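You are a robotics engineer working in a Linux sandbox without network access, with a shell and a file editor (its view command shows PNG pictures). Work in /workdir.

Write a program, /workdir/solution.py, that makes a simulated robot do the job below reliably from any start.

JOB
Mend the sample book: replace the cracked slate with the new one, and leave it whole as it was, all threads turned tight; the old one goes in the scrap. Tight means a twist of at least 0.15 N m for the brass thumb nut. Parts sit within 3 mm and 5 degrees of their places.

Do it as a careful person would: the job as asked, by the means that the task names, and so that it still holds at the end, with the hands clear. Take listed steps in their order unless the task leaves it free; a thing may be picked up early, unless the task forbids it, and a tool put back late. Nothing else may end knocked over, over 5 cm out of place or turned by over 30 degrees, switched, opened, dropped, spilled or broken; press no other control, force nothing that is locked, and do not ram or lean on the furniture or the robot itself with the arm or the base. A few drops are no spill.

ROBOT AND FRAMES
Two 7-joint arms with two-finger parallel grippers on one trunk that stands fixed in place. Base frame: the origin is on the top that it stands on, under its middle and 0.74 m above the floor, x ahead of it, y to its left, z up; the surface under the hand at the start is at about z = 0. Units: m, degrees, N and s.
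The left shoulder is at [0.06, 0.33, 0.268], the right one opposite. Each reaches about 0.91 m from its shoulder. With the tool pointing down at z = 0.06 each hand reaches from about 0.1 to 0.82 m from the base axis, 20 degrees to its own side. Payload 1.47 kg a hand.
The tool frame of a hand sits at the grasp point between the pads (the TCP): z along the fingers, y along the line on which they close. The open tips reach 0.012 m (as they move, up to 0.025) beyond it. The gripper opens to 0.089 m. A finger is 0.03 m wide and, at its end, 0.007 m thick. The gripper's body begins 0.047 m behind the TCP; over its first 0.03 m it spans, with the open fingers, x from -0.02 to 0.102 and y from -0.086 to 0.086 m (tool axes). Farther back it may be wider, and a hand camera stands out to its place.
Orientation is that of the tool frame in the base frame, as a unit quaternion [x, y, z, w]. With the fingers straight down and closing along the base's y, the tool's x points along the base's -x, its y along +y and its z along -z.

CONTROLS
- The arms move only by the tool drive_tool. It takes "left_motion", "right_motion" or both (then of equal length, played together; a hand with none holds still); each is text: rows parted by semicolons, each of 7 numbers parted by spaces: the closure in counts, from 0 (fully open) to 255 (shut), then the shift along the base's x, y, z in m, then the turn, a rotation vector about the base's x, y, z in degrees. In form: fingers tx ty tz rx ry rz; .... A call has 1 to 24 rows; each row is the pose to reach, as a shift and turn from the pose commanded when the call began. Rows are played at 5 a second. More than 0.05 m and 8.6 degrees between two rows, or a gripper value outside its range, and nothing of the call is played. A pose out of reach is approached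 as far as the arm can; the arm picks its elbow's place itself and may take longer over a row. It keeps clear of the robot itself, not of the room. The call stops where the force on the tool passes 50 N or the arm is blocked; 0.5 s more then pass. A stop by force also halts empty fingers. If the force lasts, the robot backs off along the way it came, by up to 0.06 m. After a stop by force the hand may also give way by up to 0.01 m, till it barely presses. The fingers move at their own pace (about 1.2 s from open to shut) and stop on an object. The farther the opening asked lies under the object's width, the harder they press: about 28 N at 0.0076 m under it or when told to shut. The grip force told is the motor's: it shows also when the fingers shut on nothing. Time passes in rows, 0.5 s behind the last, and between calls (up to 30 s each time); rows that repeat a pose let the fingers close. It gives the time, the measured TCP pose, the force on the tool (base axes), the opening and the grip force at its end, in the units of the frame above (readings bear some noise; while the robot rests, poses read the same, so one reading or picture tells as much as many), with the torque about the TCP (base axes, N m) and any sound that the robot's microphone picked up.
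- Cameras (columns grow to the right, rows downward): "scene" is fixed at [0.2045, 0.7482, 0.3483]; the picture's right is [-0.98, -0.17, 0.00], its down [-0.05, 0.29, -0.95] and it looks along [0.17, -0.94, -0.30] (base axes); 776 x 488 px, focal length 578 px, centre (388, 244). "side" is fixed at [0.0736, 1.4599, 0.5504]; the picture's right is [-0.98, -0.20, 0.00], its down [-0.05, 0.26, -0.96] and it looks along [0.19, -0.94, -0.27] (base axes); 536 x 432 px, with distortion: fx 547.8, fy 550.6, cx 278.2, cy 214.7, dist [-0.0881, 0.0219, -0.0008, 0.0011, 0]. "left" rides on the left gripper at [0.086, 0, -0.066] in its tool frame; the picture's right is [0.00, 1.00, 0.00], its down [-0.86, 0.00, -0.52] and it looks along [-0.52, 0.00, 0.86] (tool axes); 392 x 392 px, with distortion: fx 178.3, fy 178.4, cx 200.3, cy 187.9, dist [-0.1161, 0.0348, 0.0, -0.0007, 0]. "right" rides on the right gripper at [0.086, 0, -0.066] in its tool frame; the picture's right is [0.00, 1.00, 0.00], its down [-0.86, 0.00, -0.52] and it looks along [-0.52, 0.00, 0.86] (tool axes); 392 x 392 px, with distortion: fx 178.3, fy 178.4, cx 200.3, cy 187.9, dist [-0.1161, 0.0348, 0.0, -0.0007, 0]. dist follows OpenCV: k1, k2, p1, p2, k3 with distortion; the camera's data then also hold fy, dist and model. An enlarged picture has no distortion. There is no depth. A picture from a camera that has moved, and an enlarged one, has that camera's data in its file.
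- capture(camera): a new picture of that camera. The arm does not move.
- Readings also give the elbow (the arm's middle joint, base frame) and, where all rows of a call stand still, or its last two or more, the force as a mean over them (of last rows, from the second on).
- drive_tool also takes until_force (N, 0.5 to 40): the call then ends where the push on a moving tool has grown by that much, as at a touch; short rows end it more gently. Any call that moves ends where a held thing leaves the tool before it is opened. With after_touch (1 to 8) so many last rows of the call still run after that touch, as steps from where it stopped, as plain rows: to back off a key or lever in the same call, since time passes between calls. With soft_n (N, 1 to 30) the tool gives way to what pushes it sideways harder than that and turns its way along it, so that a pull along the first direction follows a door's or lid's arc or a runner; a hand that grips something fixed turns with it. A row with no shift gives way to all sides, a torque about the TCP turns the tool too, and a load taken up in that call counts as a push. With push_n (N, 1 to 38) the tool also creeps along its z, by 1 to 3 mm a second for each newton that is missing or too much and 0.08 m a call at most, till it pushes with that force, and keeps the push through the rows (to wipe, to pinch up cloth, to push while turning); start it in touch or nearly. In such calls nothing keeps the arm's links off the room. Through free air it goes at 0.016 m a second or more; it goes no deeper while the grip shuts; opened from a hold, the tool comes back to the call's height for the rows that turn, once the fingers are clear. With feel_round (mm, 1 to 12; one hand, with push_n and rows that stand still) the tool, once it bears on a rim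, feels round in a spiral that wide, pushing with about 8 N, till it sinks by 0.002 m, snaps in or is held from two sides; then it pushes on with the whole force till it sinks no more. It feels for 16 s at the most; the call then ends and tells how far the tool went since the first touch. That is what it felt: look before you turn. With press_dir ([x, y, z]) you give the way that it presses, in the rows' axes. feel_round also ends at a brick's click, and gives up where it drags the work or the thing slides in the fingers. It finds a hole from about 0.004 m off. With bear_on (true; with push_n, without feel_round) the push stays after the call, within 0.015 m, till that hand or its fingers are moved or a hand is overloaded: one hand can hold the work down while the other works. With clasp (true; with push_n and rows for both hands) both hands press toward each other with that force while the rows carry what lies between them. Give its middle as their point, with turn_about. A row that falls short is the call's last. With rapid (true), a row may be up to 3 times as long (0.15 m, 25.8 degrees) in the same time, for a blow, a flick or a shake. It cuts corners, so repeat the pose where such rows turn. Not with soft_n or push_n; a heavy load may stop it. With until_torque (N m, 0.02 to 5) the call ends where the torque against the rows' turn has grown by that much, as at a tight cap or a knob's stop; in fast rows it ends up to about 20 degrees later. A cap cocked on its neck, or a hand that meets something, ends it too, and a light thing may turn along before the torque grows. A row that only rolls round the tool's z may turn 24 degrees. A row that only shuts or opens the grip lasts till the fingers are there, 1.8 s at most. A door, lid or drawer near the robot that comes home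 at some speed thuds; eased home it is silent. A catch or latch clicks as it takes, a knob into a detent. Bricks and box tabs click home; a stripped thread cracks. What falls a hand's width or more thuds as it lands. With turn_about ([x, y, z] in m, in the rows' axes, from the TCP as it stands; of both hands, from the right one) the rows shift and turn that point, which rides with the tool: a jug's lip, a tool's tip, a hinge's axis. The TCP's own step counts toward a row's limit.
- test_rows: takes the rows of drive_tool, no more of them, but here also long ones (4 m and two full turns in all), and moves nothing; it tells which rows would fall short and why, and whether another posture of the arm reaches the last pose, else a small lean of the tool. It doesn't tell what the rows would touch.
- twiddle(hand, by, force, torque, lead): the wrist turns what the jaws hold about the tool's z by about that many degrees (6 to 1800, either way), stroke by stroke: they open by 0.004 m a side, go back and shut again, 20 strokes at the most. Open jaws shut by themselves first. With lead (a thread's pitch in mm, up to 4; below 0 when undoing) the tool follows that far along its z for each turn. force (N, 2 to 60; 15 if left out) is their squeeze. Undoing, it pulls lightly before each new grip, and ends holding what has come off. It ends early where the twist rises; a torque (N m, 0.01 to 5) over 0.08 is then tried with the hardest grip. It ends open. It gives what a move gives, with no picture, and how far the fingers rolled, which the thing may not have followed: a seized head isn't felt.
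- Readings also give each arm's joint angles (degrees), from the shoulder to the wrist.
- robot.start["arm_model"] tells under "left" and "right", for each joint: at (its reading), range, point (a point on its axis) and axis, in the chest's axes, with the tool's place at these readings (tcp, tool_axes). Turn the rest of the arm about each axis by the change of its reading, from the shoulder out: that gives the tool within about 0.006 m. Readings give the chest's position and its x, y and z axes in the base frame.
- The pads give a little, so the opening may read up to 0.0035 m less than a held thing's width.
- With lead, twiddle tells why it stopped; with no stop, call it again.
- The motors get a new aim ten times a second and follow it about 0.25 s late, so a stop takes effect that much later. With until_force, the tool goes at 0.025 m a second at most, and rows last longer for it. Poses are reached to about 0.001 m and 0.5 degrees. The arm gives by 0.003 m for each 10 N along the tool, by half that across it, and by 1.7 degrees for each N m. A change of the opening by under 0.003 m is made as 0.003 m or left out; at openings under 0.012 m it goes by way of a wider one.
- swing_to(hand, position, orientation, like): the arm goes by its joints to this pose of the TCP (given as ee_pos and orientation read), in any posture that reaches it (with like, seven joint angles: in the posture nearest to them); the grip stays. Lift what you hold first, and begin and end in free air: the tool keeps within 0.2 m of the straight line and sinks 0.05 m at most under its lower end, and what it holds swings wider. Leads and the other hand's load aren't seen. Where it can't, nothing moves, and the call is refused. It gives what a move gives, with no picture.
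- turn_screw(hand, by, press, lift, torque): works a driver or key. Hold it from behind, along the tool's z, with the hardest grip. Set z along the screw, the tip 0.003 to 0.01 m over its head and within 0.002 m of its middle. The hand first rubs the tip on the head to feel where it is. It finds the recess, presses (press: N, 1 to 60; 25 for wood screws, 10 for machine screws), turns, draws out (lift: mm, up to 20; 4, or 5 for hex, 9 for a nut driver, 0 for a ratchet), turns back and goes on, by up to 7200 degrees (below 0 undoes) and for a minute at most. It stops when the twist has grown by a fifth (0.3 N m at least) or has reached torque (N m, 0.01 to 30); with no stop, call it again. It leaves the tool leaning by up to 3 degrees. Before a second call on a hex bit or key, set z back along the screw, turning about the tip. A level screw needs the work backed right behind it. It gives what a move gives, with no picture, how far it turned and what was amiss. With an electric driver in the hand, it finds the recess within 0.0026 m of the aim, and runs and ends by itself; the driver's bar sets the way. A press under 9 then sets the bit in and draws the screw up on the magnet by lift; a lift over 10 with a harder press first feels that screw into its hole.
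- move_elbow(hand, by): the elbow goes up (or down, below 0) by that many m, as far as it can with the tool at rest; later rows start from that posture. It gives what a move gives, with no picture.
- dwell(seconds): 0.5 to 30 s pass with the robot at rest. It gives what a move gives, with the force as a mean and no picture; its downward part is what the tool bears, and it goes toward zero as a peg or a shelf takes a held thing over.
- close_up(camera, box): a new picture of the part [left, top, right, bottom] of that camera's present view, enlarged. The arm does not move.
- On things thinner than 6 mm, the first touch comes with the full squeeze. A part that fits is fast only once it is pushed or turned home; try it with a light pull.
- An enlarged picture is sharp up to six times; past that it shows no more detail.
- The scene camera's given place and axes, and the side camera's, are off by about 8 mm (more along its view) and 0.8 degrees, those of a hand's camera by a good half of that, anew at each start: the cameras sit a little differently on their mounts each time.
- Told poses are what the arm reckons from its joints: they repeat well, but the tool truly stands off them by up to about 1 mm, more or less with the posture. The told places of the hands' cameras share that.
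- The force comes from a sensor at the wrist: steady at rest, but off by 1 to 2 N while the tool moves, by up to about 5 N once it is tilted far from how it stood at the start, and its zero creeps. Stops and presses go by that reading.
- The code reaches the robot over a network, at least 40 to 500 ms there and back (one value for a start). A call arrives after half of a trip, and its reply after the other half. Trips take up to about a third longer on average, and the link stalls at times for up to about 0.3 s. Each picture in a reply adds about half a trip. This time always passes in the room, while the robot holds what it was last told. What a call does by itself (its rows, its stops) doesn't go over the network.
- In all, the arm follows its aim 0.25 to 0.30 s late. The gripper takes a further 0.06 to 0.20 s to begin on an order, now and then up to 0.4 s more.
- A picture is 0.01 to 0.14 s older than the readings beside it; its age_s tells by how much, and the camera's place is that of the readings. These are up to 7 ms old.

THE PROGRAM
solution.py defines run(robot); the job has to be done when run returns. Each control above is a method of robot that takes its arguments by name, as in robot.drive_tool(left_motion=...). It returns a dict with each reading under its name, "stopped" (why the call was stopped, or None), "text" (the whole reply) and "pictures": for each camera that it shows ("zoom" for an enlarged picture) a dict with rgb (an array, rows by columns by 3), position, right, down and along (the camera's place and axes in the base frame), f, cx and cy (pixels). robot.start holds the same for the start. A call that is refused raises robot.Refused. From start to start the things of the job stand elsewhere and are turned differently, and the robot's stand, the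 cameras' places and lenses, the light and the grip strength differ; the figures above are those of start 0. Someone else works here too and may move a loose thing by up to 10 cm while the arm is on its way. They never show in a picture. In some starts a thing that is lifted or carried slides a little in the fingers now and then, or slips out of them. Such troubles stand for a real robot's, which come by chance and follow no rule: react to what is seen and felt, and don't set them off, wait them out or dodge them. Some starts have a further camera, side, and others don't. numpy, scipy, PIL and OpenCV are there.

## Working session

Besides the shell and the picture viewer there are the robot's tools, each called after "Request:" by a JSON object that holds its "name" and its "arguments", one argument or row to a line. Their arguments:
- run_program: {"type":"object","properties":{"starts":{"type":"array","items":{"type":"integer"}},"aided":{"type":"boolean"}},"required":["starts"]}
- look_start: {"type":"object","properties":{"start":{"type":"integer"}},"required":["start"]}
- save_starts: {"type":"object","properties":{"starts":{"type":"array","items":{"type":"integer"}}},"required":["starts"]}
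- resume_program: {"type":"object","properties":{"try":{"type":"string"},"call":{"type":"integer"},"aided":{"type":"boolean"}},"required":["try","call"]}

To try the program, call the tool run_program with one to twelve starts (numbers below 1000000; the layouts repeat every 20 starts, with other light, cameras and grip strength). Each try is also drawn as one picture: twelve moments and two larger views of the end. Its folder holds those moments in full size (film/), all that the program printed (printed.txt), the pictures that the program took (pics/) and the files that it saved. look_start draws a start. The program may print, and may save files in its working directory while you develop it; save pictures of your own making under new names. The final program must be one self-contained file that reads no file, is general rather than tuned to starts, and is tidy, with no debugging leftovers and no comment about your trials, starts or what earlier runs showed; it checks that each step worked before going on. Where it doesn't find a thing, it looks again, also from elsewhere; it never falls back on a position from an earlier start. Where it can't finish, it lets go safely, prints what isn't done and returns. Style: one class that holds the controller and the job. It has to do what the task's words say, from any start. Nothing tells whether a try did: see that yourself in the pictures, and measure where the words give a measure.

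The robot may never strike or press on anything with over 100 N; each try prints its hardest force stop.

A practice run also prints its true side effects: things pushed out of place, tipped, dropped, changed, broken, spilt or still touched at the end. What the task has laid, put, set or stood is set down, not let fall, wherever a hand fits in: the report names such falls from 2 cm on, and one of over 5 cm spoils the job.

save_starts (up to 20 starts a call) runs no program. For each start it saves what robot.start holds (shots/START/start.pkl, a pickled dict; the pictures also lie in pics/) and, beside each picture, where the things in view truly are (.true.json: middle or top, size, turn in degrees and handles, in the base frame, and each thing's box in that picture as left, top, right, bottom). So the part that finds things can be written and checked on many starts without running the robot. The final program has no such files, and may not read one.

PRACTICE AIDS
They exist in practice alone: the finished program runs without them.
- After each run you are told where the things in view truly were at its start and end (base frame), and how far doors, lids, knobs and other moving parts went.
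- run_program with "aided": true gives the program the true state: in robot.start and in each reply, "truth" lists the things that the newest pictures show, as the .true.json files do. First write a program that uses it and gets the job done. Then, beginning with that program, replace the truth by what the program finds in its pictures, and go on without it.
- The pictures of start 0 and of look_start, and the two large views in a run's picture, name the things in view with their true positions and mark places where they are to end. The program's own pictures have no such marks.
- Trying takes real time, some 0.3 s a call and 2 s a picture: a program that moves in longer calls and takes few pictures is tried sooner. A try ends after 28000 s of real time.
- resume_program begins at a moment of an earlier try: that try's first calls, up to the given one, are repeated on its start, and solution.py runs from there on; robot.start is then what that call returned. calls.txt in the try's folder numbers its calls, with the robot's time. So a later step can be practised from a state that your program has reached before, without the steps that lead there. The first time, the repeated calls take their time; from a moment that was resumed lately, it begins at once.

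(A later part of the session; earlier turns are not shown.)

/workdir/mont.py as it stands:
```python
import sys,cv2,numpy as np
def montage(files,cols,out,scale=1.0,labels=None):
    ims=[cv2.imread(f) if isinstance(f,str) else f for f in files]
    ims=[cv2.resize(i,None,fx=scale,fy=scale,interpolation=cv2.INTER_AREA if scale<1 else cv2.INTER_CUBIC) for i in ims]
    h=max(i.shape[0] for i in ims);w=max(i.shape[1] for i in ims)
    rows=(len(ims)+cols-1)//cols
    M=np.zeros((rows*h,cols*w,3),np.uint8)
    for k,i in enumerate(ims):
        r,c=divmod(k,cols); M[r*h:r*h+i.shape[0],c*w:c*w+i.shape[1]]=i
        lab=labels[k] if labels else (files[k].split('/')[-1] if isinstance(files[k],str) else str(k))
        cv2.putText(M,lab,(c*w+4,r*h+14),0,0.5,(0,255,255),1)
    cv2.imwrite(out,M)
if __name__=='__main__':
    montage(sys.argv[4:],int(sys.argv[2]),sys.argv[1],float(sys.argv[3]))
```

```bash
cd /workdir && sed -n 141,151p runs/022_start4/log.txt | cut -c1-200;  sed -n 299,307p runs/022_start4/log.txt | cut -c1-200; for r in runs/022_*; do echo $r $(grep -c 'in hand True' $r/log.txt) $(grep -c 'in hand False' $r/log.txt) $(grep 'in hand' $r/log.txt | awk '{print substr($3,1,1) $7}' | sed 's/\..*//' | tr '\n' ' '); done; python3 mont.py v/a.png 4 1.2 runs/022_start4/fit01[6-9].jpg runs/022_start4/fit04[4-7].jpg runs/022_start4/map*.png 2>/dev/null || python3 mont.py v/a.png 4 1.2 runs/022_start4/fit01[6-9].jpg runs/022_start4/fit04[4-7].jpg
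```

```text
120 239s travel<carry_over (-0.3 -170.3 114.4 y179.66 t0.23,-0.34) F [0.3, 0.1, -0.6] M [-0.01, 0.03, -0.01] w49.9 q [51, -29, 43, 158, -153, -48, 72] 
121 PIC inspect_load<inspect_load
   fit 13 cover None guess (-0.6 -170.1 100.2 y-0.31 t-0.07,-0.34) truth [0.0, -0.171, 0.095] 0.0 0
   fit 14 cover None guess (-0.6 -170.1 100.2 y-0.31 t-0.07,-0.34) truth [0.0, -0.171, 0.095] 0.0 0
   fit 15 cover None guess (18.2 -171.1 97.2 y179.69 t-0.51,1.42) truth [0.0, -0.171, 0.095] 0.0 0
   fit 16 cover None guess (2.2 -171.0 97.0 y-0.31 t0.51,-1.42) truth [0.0, -0.171, 0.095] 0.0 0
   fit 17 cover None guess (-14.3 -261.2 61.5 y129.53 t37.57,0.76) truth [0.0, -0.171, 0.095] 0.0 0
   fit 18 cover None guess (-22.0 -251.8 72.0 y-50.47 t-37.57,-0.76) truth [0.0, -0.171, 0.095] 0.0 0
   fit 19 cover None guess (-0.6 -170.1 100.2 y0.00 t0.00,0.00) truth [0.0, -0.171, 0.095] 0.0 0
   in hand False (0.3 -0.3 -14.2 y-179.96 t0.16,0.00)
122 242s lay_down<lay_aside (-0.8 -170.9 69.5 y179.66 t0.23,-0.23) F [0.2, 0.0, -0.7] M [0.0, 0.03, -0.01] w49.9 q [49, -19, 50, 160, -154, -35, 76] 
215 416s travel<line_up (191.7 -189.2 115.3 y87.57 t0.32,-0.17) F [0.0, 0.0, -2.1] M [0.02, 0.0, 0.0] w49.9 q [-32, -37, 57, 156, -140, -53, 85] 
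216 PIC inspect_load<inspect_load
   fit 51 new slate None guess (191.6 -188.6 101.2 y-92.42 t-0.19,0.02) truth [0.192, -0.189, 0.096] -93.0 0
   fit 52 new slate None guess (191.6 -188.6 101.2 y-92.42 t-0.19,0.02) truth [0.192, -0.189, 0.096] -93.0 0
   fit 53 new slate None guess (191.1 -191.4 98.9 y-92.26 t0.88,-1.56) truth [0.192, -0.189, 0.096] -93.0 0
   fit 54 new slate None guess (190.5 -207.4 99.2 y87.74 t-0.88,1.56) truth [0.192, -0.189, 0.096] -93.0 0
   fit 55 new slate None guess (191.6 -188.6 101.2 y-92.00 t0.00,0.00) truth [0.192, -0.189, 0.096] -93.0 0
   in hand False (0.6 0.1 -14.1 y-179.99 t0.13,0.19)
   SPOT new slate (340.0 -250.0 10.0 y-99.99 t-0.00,0.00)
runs/022_start0 9 0 Ty0 Ty179 Ty179 Ty179 Ty-179 Ty180 Ty-179 Ty179 Ty75
runs/022_start1 9 0 Ty0 Ty-179 Ty-179 Ty-179 Ty179 Ty-179 Ty179 Ty-179 Ty50
runs/022_start10 8 0 Ty-0 Ty-179 Ty179 Ty-179 Ty0 Ty-179 Ty-179 Ty30
runs/022_start12 7 1 Ty-0 Fy-0 Ty-0 Ty-0 Ty179 Ty0 Ty0 Ty43
runs/022_start14 10 0 Ty0 Ty179 Ty-179 Ty179 Ty-0 Ty179 Ty179 Ty179 Ty179 Ty34
runs/022_start15 8 0 Ty-0 Ty179 Ty-179 Ty-179 Ty179 Ty-179 Ty179 Ty25
runs/022_start18 27 0 Ty-0 Ty-0 Ty0 Ty0 Ty0 Ty0 Ty0 Ty0 Ty0 Ty0 Ty0 Ty0 Ty0 Ty0 Ty0 Ty0 Ty0 Ty0 Ty0 Ty0 Ty0 Ty0 Ty0 Ty0 Ty0 Ty0 Ty0
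runs/022_start2 8 0 Ty-0 Ty179 Ty179 Ty-179 Ty-179 Ty-179 Ty-179 Ty65
runs/022_start3 8 0 Ty-0 Ty179 Ty179 Ty-179 Ty0 Ty-179 Ty-179 Ty55
runs/022_start4 0 28 Fy-179 Fy179 Fy-179 Fy179 Fy-179 Fy-179 Fy-179 Fy-179 Fy-179 Fy-179 Fy-179 Fy-179 Fy179 Fy179 Fy-179 Fy-179 Fy179 Fy179 Fy-179 Fy-179 Fy-179 Fy-179 Fy179 Fy179 Fy180 Fy180 Fy179 Fy179
runs/022_start6 9 0 Ty-0 Ty0 Ty0 Ty0 Ty-179 Ty-179 Ty0 Ty-179 Ty69
runs/022_start9 3 0 Ty-0 Ty179 Ty179
```

```bash
cd /workdir && python3 mont.py v/a.png 4 1.2 runs/022_start4/fit013.jpg runs/022_start4/fit051.jpg $(ls runs/022_start0/fit*.jpg | sed -n '15p;20p') $(grep -B8 -m1 'in hand False' runs/022_start12/log.txt | grep -m1 ' fit ' | awk '{printf "runs/022_start12/fit%03d.jpg",$2}') runs/022_start4/pics/*1[45]?_zoom.png 2>&1 | tail -1; grep -B8 -m1 'in hand False' runs/022_start12/log.txt | cut -c1-200; cat runs/022_start4/pics/000_right.json | head -c 600
```

```text
125 PIC inspect_load<inspect_load
   fit 13 cover None guess (369.8 9.4 100.2 y120.00 t0.18,0.11) truth [0.371, 0.009, 0.095] 120.0 0
   fit 14 cover None guess (369.8 9.4 100.2 y120.00 t0.18,0.11) truth [0.371, 0.009, 0.095] 120.0 0
   fit 15 cover None guess (300.5 -120.5 72.0 y83.58 t17.92,-26.05) truth [0.371, 0.009, 0.095] 120.0 0
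   fit 16 cover None guess (302.2 -105.4 77.0 y-96.42 t-17.92,26.05) truth [0.371, 0.009, 0.095] 120.0 0
   fit 17 cover None guess (300.8 -111.8 72.9 y-95.27 t-17.05,26.63) truth [0.371, 0.009, 0.095] 120.0 0
   fit 18 cover None guess (299.4 -127.0 68.2 y84.73 t17.05,-26.63) truth [0.371, 0.009, 0.095] 120.0 0
   fit 19 cover None guess (369.8 9.4 100.2 y120.00 t0.00,0.00) truth [0.371, 0.009, 0.095] 120.0 0
   in hand False (-0.4 -0.0 -14.6 y-0.26 t-0.00,-0.26)
{"position": [0.2909, -0.4712, 0.4164], "right": [-0.0072, 1.0, -0.0003], "down": [0.8568, 0.0064, 0.5157], "along": [0.5157, 0.0034, -0.8568], "f": 178.3, "cx": 200.3, "cy": 187.9, "fy": 178.4, "dist": [-0.1161, 0.0348, 0.0, -0.0007, 0], "model": "radial", "age_s": 0.03}
```

View /workdir/v/a.png

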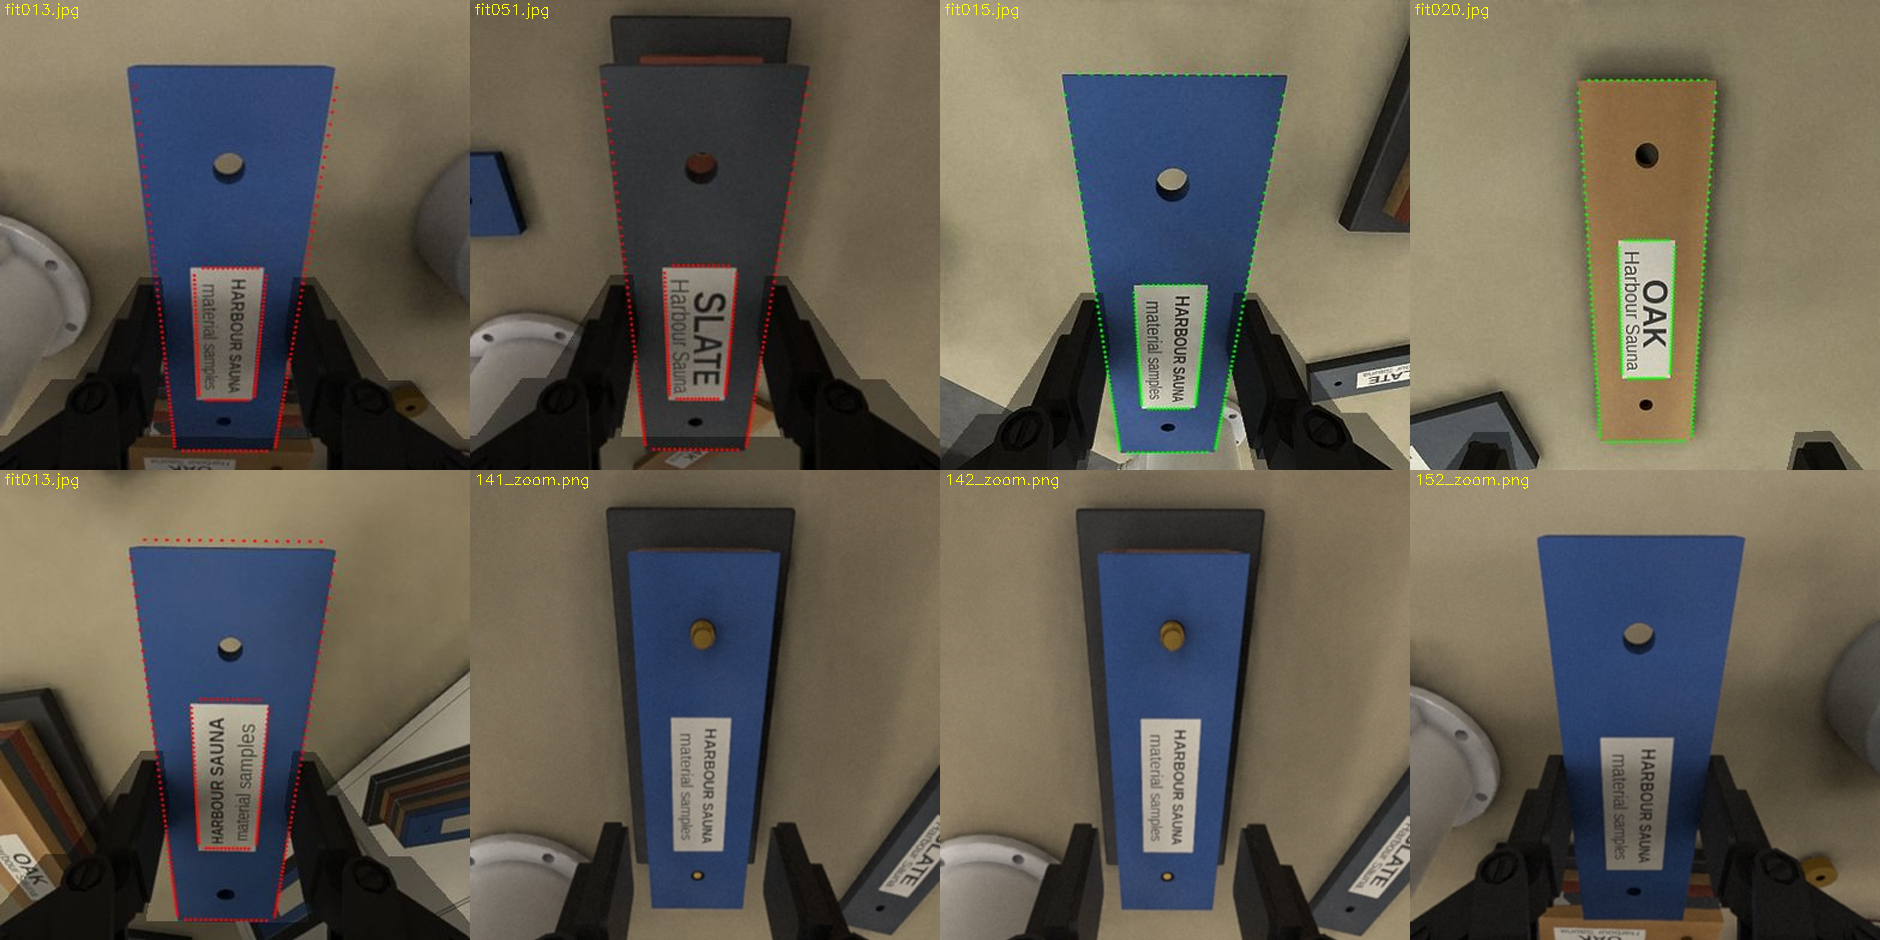

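```bash
cd /workdir && grep -h -E 'FED' runs/022_start*/log.txt | awk '{print $(NF-2) ":" $(NF-1)}' | tr '\n' ' '; echo; for r in 022_start6 022_start14; do echo == $r; n=$(grep -n -m1 'RECOVER' runs/$r/log.txt | cut -d: -f1); m=$(head -$n runs/$r/log.txt | grep -n 'locate_past_load<thread' | tail -1 | cut -d: -f1); sed -n "$m,$((n+3))p" runs/$r/log.txt | sed -E 's/ q \[[^]]*\]//; s/ guess \([^)]*\)//; s/, /,/g; s/feed<thread_plate//' | cut -c1-170; done
```

```text
True:8 True:8 True:7 True:11 True:7 True:8 True:9 True:7 True:11 True:7 True:8 True:7 True:10 True:6 True:7 True:10 True:7 True:13 True:7 True:8 True:6 True:7 True:23 True:7 True:9 True:7 True:11 True:6 True:7 True:8 True:7 True:8 True:7 True:21 True:8 True:12 True:6 True:7 True:8 True:7 True:8 True:7 True:14 True:6 True:7 True:16 True:7 True:9 True:7 True:8 True:8 True:7 True:18 True:7 True:25 True:7 True:20 True:7 True:7 True:24 True:7 True:18 True:7 True:14 True:13 True:35 True:8 
== 022_start6
186 PIC locate_past_load<thread_plate
   fit 28 sample (316.0 -245.8 36.4 y-38.06 t0.11,-0.29) truth [0.389,-0.51,0.005] -100.0 0
   fit 29 sample (316.0 -245.9 36.2 y-38.11 t0.03,-0.03) truth [0.389,-0.51,0.005] -100.0 0
   NOTE sample (316.0 -245.9 36.0 y-38.11 t-0.00,0.00) moved 0.5
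187 346s travel<line_up (315.2 -246.3 113.8 y141.93 t0.14,-0.29) F [0.5,-0.2,-2.8] M [0.04,0.08,0.0] w50.0 
188 PIC inspect_load<inspect_load
   fit 30 new slate (313.8 -245.1 100.2 y-37.89 t0.04,-0.37) truth [0.314,-0.245,0.095] -38.0 0
   in hand True (1.8 -0.2 -13.6 y-179.83 t0.00,0.00)
   FEED (317.3 -247.1 59.6 y141.72 t0.00,0.00) 81.0..74.5
189 349s feed<feed (316.8 -246.5 104.0 y141.46 t0.14,-0.29) F [0.6,-0.2,-2.7] M [0.02,0.1,0.0] w50.0 
190 350s feed<feed (316.8 -246.6 102.8 y141.46 t0.14,-0.29) F [0.6,-0.2,-2.6] M [0.02,0.08,0.0] w50.0 
191 352s feed<feed (317.3 -247.1 101.7 y141.46 t0.14,-0.29) F [0.6,-0.2,-2.7] M [0.03,0.09,0.0] w50.0 
192 353s feed<feed (317.4 -247.2 100.4 y141.46 t0.14,-0.29) F [0.5,-0.1,-2.8] M [0.03,0.08,0.0] w50.0 
193 355s feed<feed (317.2 -247.2 99.7 y141.46 t0.14,-0.29) F [0.5,-0.2,-2.7] M [0.03,0.07,0.0] w50.0 
194 356s feed<feed (317.6 -247.2 97.9 y141.46 t0.14,-0.29) F [0.6,-0.2,-2.6] M [0.0,0.09,0.0] w50.0 
195 358s feed<feed (317.6 -247.2 97.9 y141.46 t0.14,-0.29) F [0.5,-0.2,-2.7] M [0.04,0.09,0.0] w50.0 
   FED (317.8 -247.9 59.6 y141.72 t0.00,0.00) True 7 calls
   FEED (317.8 -247.9 59.6 y141.72 t0.00,0.00) 67.3..60.0
196 360s feed<feed (317.2 -247.9 90.6 y141.32 t0.18,-0.18) F [0.6,2.2,-2.1] M [0.09,0.1,-0.13] w50.0 
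197 361s feed<feed (317.2 -247.5 88.9 y141.46 t0.07,-0.15) F [0.8,1.0,-2.2] M [0.08,0.07,-0.02] w50.0 
198 363s feed<feed (317.2 -247.3 88.4 y141.57 t0.03,-0.25) F [0.7,0.6,-1.8] M [0.0,0.02,0.05] w50.0 
199 364s feed<feed (317.6 -247.2 88.1 y141.72 t0.18,-0.18) F [0.2,0.3,1.6] M [0.1,0.13,0.1] w50.0 
200 366s feed<feed (317.6 -247.1 88.0 y141.72 t0.18,-0.18) F [0.8,0.8,1.8] M [0.1,0.1,0.08] w50.0 
201 368s feed<feed (317.6 -247.2 88.0 y141.83 t0.29,0.14) F [1.7,2.8,1.6] M [0.27,0.26,-0.18] w50.0 
202 369s feed<feed (317.8 -247.2 87.9 y141.83 t0.29,0.14) F [-0.3,4.8,2.2] M [0.31,0.26,-0.16] w50.0 
203 371s feed<feed (317.5 -247.4 88.1 y141.57 t0.08,0.22) F [-0.3,4.6,0.6] M [0.19,0.14,0.13] w50.0 
204 372s feed<feed (317.6 -247.3 88.1 y141.57 t0.11,-0.04) F [-0.7,2.5,1.0] M [0.15,0.15,0.15] w50.0 
205 374s feed<feed (317.4 -247.3 88.2 y141.46 t0.04,0.11) F [0.6,0.5,0.2] M [0.12,0.15,0.08] w50.0 
206 375s feed<feed (317.4 -247.3 88.2 y141.46 t0.04,0.11) F [0.4,-0.2,-0.0] M [0.1,0.19,0.08] w50.0 
207 377s feed<feed (317.5 -247.3 88.2 y141.46 t0.04,0.11) F [0.2,-0.2,-0.2] M [0.11,0.17,0.05] w50.0 
208 378s feed<feed (317.4 -247.5 88.1 y141.83 t0.07,0.22) F [1.3,2.3,-1.6] M [0.09,0.1,-0.1] w50.0 
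209 380s feed<feed (317.4 -247.5 88.0 y141.83 t0.18,0.18) F [0.3,2.7,0.9] M [0.14,0.12,-0.06] w50.0 
210 382s feed<feed (317.7 -247.3 87.8 y142.08 t0.36,-0.00) F [0.9,3.2,0.6] M [0.2,0.18,-0.16] w50.0 
211 383s feed<feed (317.6 -247.4 87.7 y142.08 t0.40,0.11) F [1.1,5.4,0.6] M [0.24,0.19,-0.17] w50.0 
212 385s feed<feed (317.7 -247.5 87.6 y142.08 t0.62,0.03) F [-0.9,7.0,1.3] M [0.28,0.23,-0.18] w50.0 
213 386s feed<feed (317.7 -247.6 87.6 y142.08 t0.62,0.03) F [-0.8,6.9,1.2] M [0.28,0.21,-0.18] w50.0 
214 388s feed<feed (317.6 -247.6 87.6 y141.97 t0.69,-0.12) F [-1.7,3.7,2.6] M [0.29,0.27,0.23] w50.0 
215 389s feed<feed (317.6 -247.6 87.6 y141.97 t0.69,-0.12) F [-0.5,4.1,0.1] M [0.31,0.31,0.22] w50.0 
216 391s feed<feed (317.6 -247.6 87.1 y141.46 t0.15,0.07) F [-0.6,4.8,-1.0] M [0.09,0.01,0.2] w50.0 
217 392s feed<feed (317.6 -247.4 85.1 y141.32 t0.32,-0.11) F [-0.8,2.8,-2.1] M [0.1,0.05,0.13] w50.0 
218 394s feed<feed (317.7 -247.4 84.3 y141.32 t0.32,-0.11) F [-1.4,2.2,-1.4] M [0.08,0.09,0.16] w50.0 
219 396s feed<feed (317.6 -247.4 84.0 y141.36 t0.15,0.07) F [0.6,2.8,-1.9] M [0.09,0.02,0.15] w50.0 
   FED (318.3 -248.2 59.6 y141.15 t0.00,0.00) True 24 calls
220 397s thread_plate<step (317.2 -247.5 79.6 y141.36 t0.25,0.03) F [0.4,0.0,-2.7] M [0.05,0.05,0.02] w50.0 {'stopped': "stopped in row 3 (right hand): the force on the t
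   RECOVER None
221 398s lift<recover (317.4 -247.9 90.4 y141.36 t0.15,0.07) F [0.3,-0.2,-2.8] M [0.03,0.05,0.0] w50.0 
222 399s rise<lift (317.2 -248.6 114.1 y141.35 t0.11,-0.04) F [0.5,-0.4,-2.9] M [0.06,0.08,0.0] w50.0 
223 401s travel<locate_past_load (391.2 -190.5 115.3 y141.46 t-0.22,-0.29) F [0.3,-0.3,-2.8] M [0.04,0.05,-0.01] w50.0 
== 022_start14
206 PIC locate_past_load<thread_plate
   fit 41 sample (233.7 -139.0 35.3 y-150.54 t0.02,0.39) truth [0.131,0.102,0.005] -140.0 0
   fit 42 sample (233.6 -138.9 35.5 y-150.52 t-0.02,0.07) truth [0.131,0.102,0.005] -140.0 0
   NOTE sample (233.6 -138.9 36.0 y-150.52 t-0.00,0.00) moved 0.5
207 375s travel<line_up (234.2 -139.0 114.9 y30.02 t-0.15,0.55) F [-0.4,0.0,-2.4] M [-0.01,-0.06,0.0] w49.9 
208 PIC inspect_load<inspect_load
   fit 43 new slate (233.5 -139.7 100.5 y-150.26 t-0.09,-0.17) truth [0.235,-0.138,0.096] -150.0 0
   in hand True (-0.9 -0.1 -14.4 y179.72 t0.00,0.00)
   FEED (234.3 -138.3 60.4 y29.76 t0.00,0.00) 81.0..74.5
209 377s feed<feed (234.3 -138.3 105.4 y30.02 t-0.15,0.55) F [-0.4,0.1,-2.0] M [-0.02,-0.06,0.0] w49.9 
210 379s feed<feed (234.4 -138.6 104.0 y30.02 t-0.01,0.47) F [-0.1,0.0,-1.8] M [-0.01,-0.01,0.02] w49.9 
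211 380s feed<feed (234.3 -138.2 102.7 y30.02 t-0.01,0.47) F [-0.1,0.2,-2.0] M [-0.04,0.01,0.02] w49.9 
212 382s feed<feed (234.5 -137.9 102.2 y30.02 t-0.01,0.47) F [-0.1,-0.0,-2.2] M [0.02,0.0,0.02] w49.9 
213 383s feed<feed (234.4 -137.9 100.4 y30.02 t-0.01,0.47) F [0.0,0.0,-1.9] M [-0.01,0.01,0.01] w49.9 
214 385s feed<feed (234.6 -138.1 99.7 y30.02 t-0.15,0.55) F [0.1,0.0,-2.1] M [0.0,0.03,0.01] w49.9 
215 386s feed<feed (234.8 -138.7 98.9 y30.02 t-0.23,0.41) F [-0.1,0.5,-2.1] M [-0.02,0.03,0.04] w49.9 
   FED (234.0 -139.0 60.4 y29.76 t0.00,0.00) True 7 calls
   FEED (234.0 -139.0 60.4 y29.76 t0.00,0.00) 67.3..60.0
216 388s feed<feed (234.2 -139.0 91.5 y30.02 t-0.15,0.55) F [-0.4,0.5,-2.1] M [-0.07,-0.05,0.03] w49.9 
217 390s feed<feed (234.4 -139.0 91.0 y30.02 t-0.15,0.55) F [-0.6,0.5,-1.9] M [-0.06,-0.06,0.03] w49.9 
218 391s feed<feed (233.7 -139.1 88.8 y30.02 t-0.15,0.55) F [-0.2,0.4,-2.3] M [-0.03,-0.08,0.02] w49.9 
219 393s feed<feed (233.8 -138.8 88.2 y30.02 t-0.23,0.41) F [-0.4,0.6,-1.6] M [-0.06,-0.04,0.0] w49.9 
220 394s feed<feed (233.9 -138.6 86.7 y30.02 t-0.12,0.44) F [-0.0,0.6,-1.9] M [0.02,-0.04,0.0] w49.9 
221 396s feed<feed (233.7 -138.7 85.9 y30.02 t-0.12,0.44) F [-0.1,0.4,-1.9] M [0.0,-0.05,0.0] w49.9 
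222 397s feed<feed (233.9 -138.9 84.6 y29.80 t-0.20,0.30) F [-1.3,2.6,-1.2] M [0.05,0.03,-0.09] w49.9 
223 399s feed<feed (233.7 -138.7 83.9 y29.91 t-0.23,0.41) F [-0.3,1.0,-1.7] M [0.0,-0.01,-0.04] w49.9 
   FED (234.0 -139.3 60.4 y29.76 t0.00,0.00) True 8 calls
224 401s thread_plate<step (233.9 -138.6 66.6 y30.02 t-0.23,0.41) F [-0.8,0.8,-2.8] M [-0.01,-0.07,-0.04] w49.9 {'stopped': "stopped in row 7 (right hand): the force on t
   RECOVER None
225 404s lift<recover (233.9 -139.3 114.5 y30.02 t-0.12,0.44) F [-0.2,-0.3,-2.2] M [0.03,-0.04,0.0] w49.9 
226 406s travel<locate_past_load (167.4 -73.0 115.1 y29.43 t0.17,-0.19) F [-0.2,0.1,-2.4] M [-0.02,-0.03,-0.01] w49.9 
227 PIC locate_past_load<thread_plate
```

```bash
cd /workdir && r=022_start3; n=$(grep -n -m1 'RECOVER' runs/$r/log.txt | cut -d: -f1); sed -n "$((n-12)),$((n+12))p" runs/$r/log.txt | sed -E 's/ guess \([^)]*\)//; s/, /,/g' | cut -c1-330; echo; r=022_start4;  n=$(grep -n 'NOTE new slate' runs/$r/log.txt | tail -7 | head -1 | cut -d: -f1); sed -n "$((n-8)),\$p" runs/$r/log.txt | sed -E 's/ q \[[^]]*\]//; s/ guess \([^)]*\)//; s/, /,/g' | cut -c1-200 | head -60
```

```text
169 PIC examine<search
   fit 28 scrap tray (369.0 113.5 24.1 y70.89 t-0.00,-0.00) truth [0.368,0.113,0.013] -109.0 0
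   NOTE scrap tray (369.0 113.5 26.0 y70.89 t0.00,0.00) moved 1.2
170 293s travel<locate (308.2 -491.8 140.3 y2.29 t-0.11,-0.23) F [0.1,-0.4,-0.1] M [0.08,0.0,-0.01] w88.3 q [19,-42,-52,156,-37,60,-6] 
171 PIC locate<step
   fit 29 new slate (313.4 -498.8 9.6 y2.52 t0.17,-0.07) truth [0.313,-0.499,0.005] 2.0 0
   NOTE new slate (313.4 -498.8 10.0 y2.52 t0.00,0.00) moved 8.5
   GRIP new slate (0,'(0.0 0.0 14.5 y-0.00 t0.00,0.00)',0.066)
172 295s travel<lower_open_hand (313.9 -497.7 140.2 y2.29 t-0.11,-0.23) F [0.0,-0.2,0.0] M [0.03,0.0,0.0] w88.3 q [20,-41,-53,155,-37,59,-6] 
173 296s set_opening<lower_open_hand (313.9 -497.7 140.2 y2.29 t-0.11,-0.23) F [0.0,-0.3,0.0] M [0.05,0.0,-0.01] w66.4 q [20,-41,-53,155,-37,59,-6] 
174 298s lower_open_hand<pick (313.1 -498.0 49.7 y2.29 t-0.23,-0.12) F [0.2,-0.5,0.1] M [0.08,0.02,0.0] w66.4 q [30,-23,-71,160,-40,35,-7] 
175 300s lower_open_hand<pick (314.2 -498.0 29.4 y2.41 t-0.11,-0.12) F [-0.4,-0.6,1.5] M [0.14,0.0,0.01] w66.7 q [38,-16,-80,160,-37,28,-10] {'stopped': "stopped in row 5 (right hand): the force on the tool changed by as much as was asked; the commanded pose now lies on the row's line,as far along as the tool go",'stopped in row
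   RECOVER None
176 301s rise<recover (313.9 -498.0 139.5 y2.29 t0.00,0.00) F [0.2,-0.4,-0.3] M [0.08,0.02,0.0] w66.4 q [19,-40,-52,155,-37,58,-6] 
177 PIC locate<step
   fit 30 new slate None truth [0.265,-0.465,0.005] 3.0 0
   fit 31 new slate None truth [0.265,-0.465,0.005] 3.0 0
   fit 32 new slate None truth [0.265,-0.465,0.005] 3.0 0
   fit 33 new slate None truth [0.265,-0.465,0.005] 3.0 0
   fit 34 new slate None truth [0.265,-0.465,0.005] 3.0 0
   fit 35 new slate None truth [0.265,-0.465,0.005] 3.0 0
178 303s set_opening<search (313.9 -498.1 139.7 y2.29 t-0.11,-0.00) F [0.1,-0.4,-0.2] M [0.06,0.0,0.0] w88.3 q [19,-40,-52,155,-37,59,-6] 
179 306s travel<examine (313.5 -498.9 219.5 y-33.61 t0.11,-0.03) F [0.2,-0.6,-0.1] M [0.09,0.01,-0.01] w88.3 q [11,-42,-38,147,-26,71,24] 
180 PIC examine<search
   fit 36 new slate None truth [0.265,-0.465,0.005] 3.0 0

430 772s lay_down<lay_aside (340.9 -251.2 29.0 y80.34 t0.28,-0.51) F [0.1,0.3,-2.2] M [-0.05,0.0,0.0] w49.9 
431 774s lay_down<lay_aside (341.2 -251.0 24.7 y80.34 t0.28,-0.51) F [0.1,0.2,-2.5] M [-0.03,0.02,-0.01] w49.9 {'stopped': "stopped in row 5 (right hand): the force on the tool changed by as much as w
432 776s set_opening<let_go (341.4 -250.9 24.8 y80.75 t0.28,-0.51) F [0.1,0.0,-0.7] M [0.0,0.02,-0.01] w66.5 
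433 777s let_go<lay_down (341.0 -251.2 49.9 y80.92 t0.28,-0.51) F [0.0,0.2,-0.1] M [-0.04,-0.01,-0.01] w66.5 
434 779s rise<let_go (341.3 -251.1 139.7 y80.92 t0.30,-0.35) F [0.0,-0.1,-0.2] M [0.01,0.0,0.0] w66.5 
   RECOVER None
435 PIC locate<step
   fit 193 new slate (340.5 -250.5 10.5 y-99.04 t0.02,-0.13) truth [0.341,-0.251,0.005] -99.0 0
   NOTE new slate (340.5 -250.5 10.0 y-99.04 t-0.00,0.00) moved 0.4
   GRIP new slate (1,'(0.0 0.0 14.5 y180.00 t0.00,0.00)',0.066)
436 781s lower_open_hand<pick (340.5 -250.1 49.3 y81.24 t-0.09,-0.07) F [0.0,-0.2,0.1] M [0.02,-0.01,0.0] w66.5 
437 783s lower_open_hand<pick (340.3 -250.6 24.6 y81.24 t-0.10,-0.24) F [0.0,-0.1,0.1] M [0.01,-0.01,0.0] w66.5 
438 785s set_opening<close_on (340.3 -250.6 24.4 y81.24 t-0.09,-0.07) F [-0.1,-0.1,0.7] M [-0.25,0.09,0.03] w49.9 
439 786s pick<step (340.2 -250.4 25.6 y81.24 t-0.10,-0.24) F [0.1,0.1,-0.3] M [-0.02,0.01,0.01] w49.9 
440 788s lift<pick (340.1 -250.5 36.7 y81.24 t-0.01,-0.16) F [-0.1,0.0,-2.3] M [0.0,-0.03,-0.01] w49.9 
441 789s rise<lift (340.1 -250.6 114.6 y81.24 t-0.10,-0.24) F [-0.1,0.4,-2.4] M [-0.06,-0.02,-0.01] w49.9 
442 790s travel<locate_past_load (280.2 -218.0 115.4 y87.57 t-0.08,-0.08) F [0.2,0.2,-2.1] M [-0.02,0.02,-0.01] w49.9 
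443 PIC locate_past_load<thread_plate
   fit 194 sample (192.5 -188.8 36.7 y-92.55 t-0.21,-0.71) truth [0.188,-0.441,0.005] -130.0 0
   fit 195 sample (192.2 -188.9 36.4 y-92.45 t-0.10,-0.10) truth [0.188,-0.441,0.005] -130.0 0
   NOTE sample (192.2 -188.9 36.0 y-92.45 t-0.00,0.00) moved 0.2
444 793s travel<line_up (192.0 -189.5 114.7 y88.06 t-0.09,-0.24) F [0.0,-0.1,-2.3] M [0.01,-0.02,0.0] w49.9 
445 PIC inspect_load<inspect_load
   fit 196 new slate None truth [0.192,-0.19,0.096] -92.0 0
   fit 197 new slate None truth [0.192,-0.19,0.096] -92.0 0
   fit 198 new slate None truth [0.192,-0.19,0.096] -92.0 0
   fit 199 new slate None truth [0.192,-0.19,0.096] -92.0 0
   fit 200 new slate None truth [0.192,-0.19,0.096] -92.0 0
   in hand False (0.2 -0.2 -14.4 y179.72 t-0.09,0.07)
   SPOT new slate (340.0 -260.0 10.0 y-100.28 t-0.00,0.00)
446 796s travel<carry_over (339.4 -260.2 115.1 y80.51 t-0.32,0.03) F [-0.2,0.2,-2.2] M [-0.05,-0.04,-0.01] w49.9 
447 PIC inspect_load<inspect_load
   fit 201 new slate None truth [0.339,-0.261,0.096] -100.0 0
   fit 202 new slate None truth [0.339,-0.261,0.096] -100.0 0
   fit 203 new slate None truth [0.339,-0.261,0.096] -100.0 0
   fit 204 new slate None truth [0.339,-0.261,0.096] -100.0 0
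   fit 205 new slate None truth [0.339,-0.261,0.096] -100.0 0
   in hand False (0.2 -0.2 -14.4 y179.72 t-0.09,0.07)
448 799s lay_down<lay_aside (338.7 -260.6 69.4 y80.92 t-0.26,-0.22) F [0.0,0.0,-2.2] M [-0.01,0.0,-0.01] w49.9 
449 800s lay_down<lay_aside (338.9 -260.4 64.3 y80.92 t-0.25,-0.06) F [0.1,0.0,-2.1] M [0.0,0.01,-0.01] w49.9 
450 806s lay_down<lay_aside (339.0 -260.4 28.6 y80.92 t-0.26,-0.22) F [0.0,0.0,-2.1] M [-0.01,-0.01,0.0] w49.9 
451 807s lay_down<lay_aside (338.9 -259.8 24.5 y80.92 t-0.26,-0.22) F [0.2,0.3,-2.0] M [-0.05,0.01,0.0] w49.9 {'stopped': "stopped in row 5 (right hand): the force on the tool changed by as much as wa
452 809s set_opening<let_go (339.0 -259.7 24.5 y80.92 t-0.25,-0.06) F [0.1,0.2,-0.4] M [-0.05,0.03,0.0] w66.5 
453 810s let_go<lay_down (339.2 -260.8 49.6 y80.92 t-0.17,-0.15) F [0.1,0.1,0.1] M [-0.01,0.01,-0.01] w66.5 
454 812s rise<let_go (339.0 -259.8 139.8 y80.92 t-0.17,-0.15) F [-0.2,0.1,0.0] M [-0.01,-0.03,-0.01] w66.5 
   RECOVER None
455 PIC locate<step
   fit 206 new slate (338.9 -259.7 10.2 y-98.96 t0.04,-0.15) truth [0.339,-0.261,0.005] -99.0 0
   NOTE new slate (338.9 -259.7 10.0 y-98.96 t-0.00,0.00) moved 0.2
   GRIP new slate (1,'(0.0 0.0 14.5 y180.00 t0.00,0.00)',0.066)
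456 814s lower_open_hand<pick (339.2 -260.7 49.6 y80.92 t-0.07,0.09) F [-0.2,0.2,-0.1] M [-0.02,-0.02,0.0] w66.5 
457 816s lower_open_hand<pick (339.3 -260.3 24.5 y80.92 t-0.07,0.09) F [0.0,0.1,0.2] M [-0.02,-0.01,0.0] w66.5 
458 818s set_opening<close_on (339.3 -260.6 24.7 y80.83 t-0.07,0.09) F [0.1,-0.1,0.7] M [0.18,-0.1,0.0] w49.9 
459 820s pick<step (339.3 -260.5 26.1 y80.83 t-0.07,0.09) F [-0.2,-0.1,-2.3] M [0.0,-0.03,0.0] w49.9 
460 821s lift<pick (339.5 -260.2 36.2 y80.92 t-0.06,0.25) F [-0.1,0.1,-2.1] M [-0.02,-0.02,-0.01] w49.9 
461 822s rise<lift (338.8 -260.1 115.1 y80.92 t-0.07,0.09) F [0.1,0.0,-2.3] M [0.0,0.0,-0.01] w49.9 
462 824s travel<locate_past_load (281.1 -218.0 114.8 y87.08 t0.00,0.16) F [-0.1,0.1,-2.2] M [-0.02,-0.02,-0.01] w49.9 
463 PIC locate_past_load<thread_plate
   fit 207 sample (192.3 -189.0 36.6 y-92.61 t-0.21,-0.35) truth [0.188,-0.441,0.005] -130.0 0
   fit 208 sample (192.2 -189.0 36.4 y-92.52 t-0.09,-0.06) truth [0.188,-0.441,0.005] -130.0 0
```

```bash
cd /workdir && r=022_start4;  n=$(grep -n 'left the tool' runs/$r/log.txt | tail -1 | cut -d: -f1); sed -n "$((n-2)),\$p" runs/$r/log.txt | sed -E 's/ q \[[^]]*\]//; s/ guess \([^)]*\)//; s/, /,/g' | cut -c1-170 | grep -v 'None truth' | head -48; ls runs/$r/pics/*.png | tail -8
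```

```text
   fit 208 sample (192.2 -189.0 36.4 y-92.52 t-0.09,-0.06) truth [0.188,-0.441,0.005] -130.0 0
   NOTE sample (192.2 -189.0 36.0 y-92.52 t-0.00,0.00) moved 0.1
464 826s travel<line_up (192.6 -190.0 115.5 y87.08 t0.25,0.24) F [0.0,-0.1,-0.3] M [0.0,-0.02,-0.01] w29.7 {'stopped': 'stopped in row 5 (right hand): the held thing left
   RECOVER None
465 828s set_opening<recover (192.5 -190.1 115.2 y87.08 t0.17,0.16) F [-0.2,0.0,-0.2] M [0.0,-0.01,-0.01] w44.4 
466 829s rise<recover (192.2 -190.3 139.9 y87.08 t0.33,0.32) F [-0.1,-0.1,-0.3] M [0.0,-0.02,-0.01] w44.4 
467 PIC locate<step
468 833s travel<take_stance (247.6 -398.7 329.8 y30.02 t0.08,0.14) F [0.0,0.1,-0.1] M [-0.02,-0.01,-0.01] w44.4 
469 839s swing<take_stance (342.2 -432.3 330.3 y-20.15 t0.02,0.11) F [0.1,0.0,0.0] M [0.0,0.0,-0.01] w44.4 
470 840s set_opening<search (342.3 -432.5 330.3 y-20.15 t0.04,0.23) F [0.0,0.1,0.2] M [-0.01,0.01,-0.01] w88.8 
471 844s travel<examine (224.0 -155.4 219.6 y47.03 t-0.01,-0.26) F [0.3,-0.2,0.0] M [0.03,0.03,-0.01] w88.8 
472 PIC examine<search
   fit 214 new slate (193.5 -188.5 38.5 y-93.18 t-0.68,-0.41) truth [0.124,-0.174,0.014] -101.0 166
473 848s travel<examine (223.6 -155.6 219.6 y-27.91 t0.22,-0.06) F [0.2,0.3,0.1] M [-0.05,0.01,-0.01] w88.8 
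474 PIC examine<search
   fit 219 new slate (192.6 -190.2 36.6 y-92.92 t0.22,-1.35) truth [0.124,-0.174,0.014] -101.0 166
   fit 220 new slate (185.3 -209.4 22.5 y81.87 t9.74,9.20) truth [0.124,-0.174,0.014] -101.0 166
475 855s travel<examine (224.1 -155.0 219.6 y121.85 t0.24,-0.27) F [-0.1,0.0,0.2] M [-0.01,-0.03,-0.01] w88.8 
476 856s travel<examine (224.0 -155.0 219.7 y121.85 t0.24,-0.27) F [-0.1,-0.0,0.2] M [-0.03,-0.02,-0.01] w88.8 
477 PIC examine<search
   fit 224 new slate (191.9 -188.8 37.7 y-92.90 t-0.32,0.05) truth [0.124,-0.174,0.014] -101.0 166
478 863s travel<search (359.6 -170.1 439.3 y0.23 t9.82,0.02) F [-0.2,-0.1,0.1] M [0.03,-0.02,0.0] w88.8 
479 PIC search<locate
480 868s travel<examine (228.7 -159.8 219.4 y45.43 t-0.06,-0.15) F [-0.1,-0.1,0.1] M [0.01,-0.02,-0.01] w88.8 
481 PIC examine<search
   fit 228 new slate (179.6 -211.5 9.0 y85.82 t2.77,1.46) truth [0.124,-0.174,0.014] -101.0 166
   fit 230 new slate (193.4 -188.7 38.9 y-93.23 t-0.68,-0.39) truth [0.124,-0.174,0.014] -101.0 166
482 872s travel<examine (229.2 -159.6 219.7 y-29.55 t-0.03,-0.11) F [0.1,0.1,-0.1] M [-0.02,0.01,-0.01] w88.8 
483 PIC examine<search
   fit 232 new slate (183.1 -203.4 18.1 y86.88 t-0.13,1.91) truth [0.124,-0.174,0.014] -101.0 166
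   fit 235 new slate (185.5 -208.9 22.7 y81.73 t9.61,10.38) truth [0.124,-0.174,0.014] -101.0 166
   fit 236 new slate (192.9 -190.2 36.6 y-92.97 t0.26,-2.04) truth [0.124,-0.174,0.014] -101.0 166
484 879s travel<examine (229.6 -159.6 219.5 y120.41 t0.08,-0.31) F [0.0,0.0,0.1] M [0.01,0.0,-0.01] w88.8 
485 880s travel<examine (229.6 -159.6 219.6 y120.25 t0.08,-0.31) F [0.1,0.0,0.1] M [-0.01,0.02,-0.01] w88.8 
486 PIC examine<search
   fit 240 new slate (192.2 -188.8 37.8 y-92.90 t-0.29,0.25) truth [0.124,-0.174,0.014] -101.0 166
487 884s travel<examine (143.4 -105.3 219.3 y70.05 t0.09,0.07) F [-0.1,0.0,0.2] M [0.0,-0.02,-0.01] w88.8 
488 PIC examine<search
   fit 245 new slate (192.3 -187.6 38.6 y-92.81 t-0.48,-0.30) truth [0.124,-0.174,0.014] -101.0 166
   fit 247 new slate (-1.8 -172.1 9.9 y-0.29 t-0.05,-0.17) truth [0.124,-0.174,0.014] -101.0 166
489 889s travel<examine (143.1 -105.2 219.4 y-5.16 t0.12,0.11) F [0.1,0.0,-0.2] M [0.01,0.01,-0.01] w88.8 
490 PIC examine<search
   fit 251 new slate (-10.6 -175.3 -1.6 y-0.87 t-1.71,-3.64) truth [0.124,-0.174,0.014] -101.0 166
   fit 253 new slate (192.9 -189.6 36.5 y-92.55 t1.82,-1.22) truth [0.124,-0.174,0.014] -101.0 166
   fit 254 new slate (192.9 -189.6 36.4 y-92.53 t1.91,-0.90) truth [0.124,-0.174,0.014] -101.0 166
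491 896s travel<examine (143.4 -105.2 219.8 y144.83 t0.22,-0.07) F [0.0,0.0,-0.2] M [-0.01,-0.01,-0.01] w88.8 
492 897s travel<examine (143.3 -105.2 219.7 y144.72 t0.11,-0.03) F [0.1,0.1,-0.1] M [-0.02,-0.01,-0.01] w88.8 
493 PIC examine<search
runs/022_start4/pics/604_zoom.png
runs/022_start4/pics/607_zoom.png
runs/022_start4/pics/609_zoom.png
runs/022_start4/pics/610_zoom.png
runs/022_start4/pics/620_zoom.png
runs/022_start4/pics/623_zoom.png
runs/022_start4/pics/625_zoom.png
runs/022_start4/pics/626_zoom.png
```

```bash
cd /workdir && ls runs/022_start4/pics/*.png | tail -44 | xargs -n1 basename | tr '\n' ' '; python3 mont.py v/a.png 4 1.2 $(ls runs/022_start4/pics/*.png | tail -44 | head -12)
```

```text
466_zoom.png 475_zoom.png 477_zoom.png 479_zoom.png 487_zoom.png 496_zoom.png 498_zoom.png 500_zoom.png 508_zoom.png 516_zoom.png 520_zoom.png 526_zoom.png 528_zoom.png 531_zoom.png 533_right.png 535_zoom.png 537_zoom.png 541_zoom.png 543_zoom.png 545_zoom.png 548_zoom.png 551_right.png 553_zoom.png 555_zoom.png 558_zoom.png 561_zoom.png 563_zoom.png 564_zoom.png 573_zoom.png 576_zoom.png 578_zoom.png 579_zoom.png 588_zoom.png 592_zoom.png 594_zoom.png 595_zoom.png 604_zoom.png 607_zoom.png 609_zoom.png 610_zoom.png 620_zoom.png 623_zoom.png 625_zoom.png 626_zoom.png 
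```

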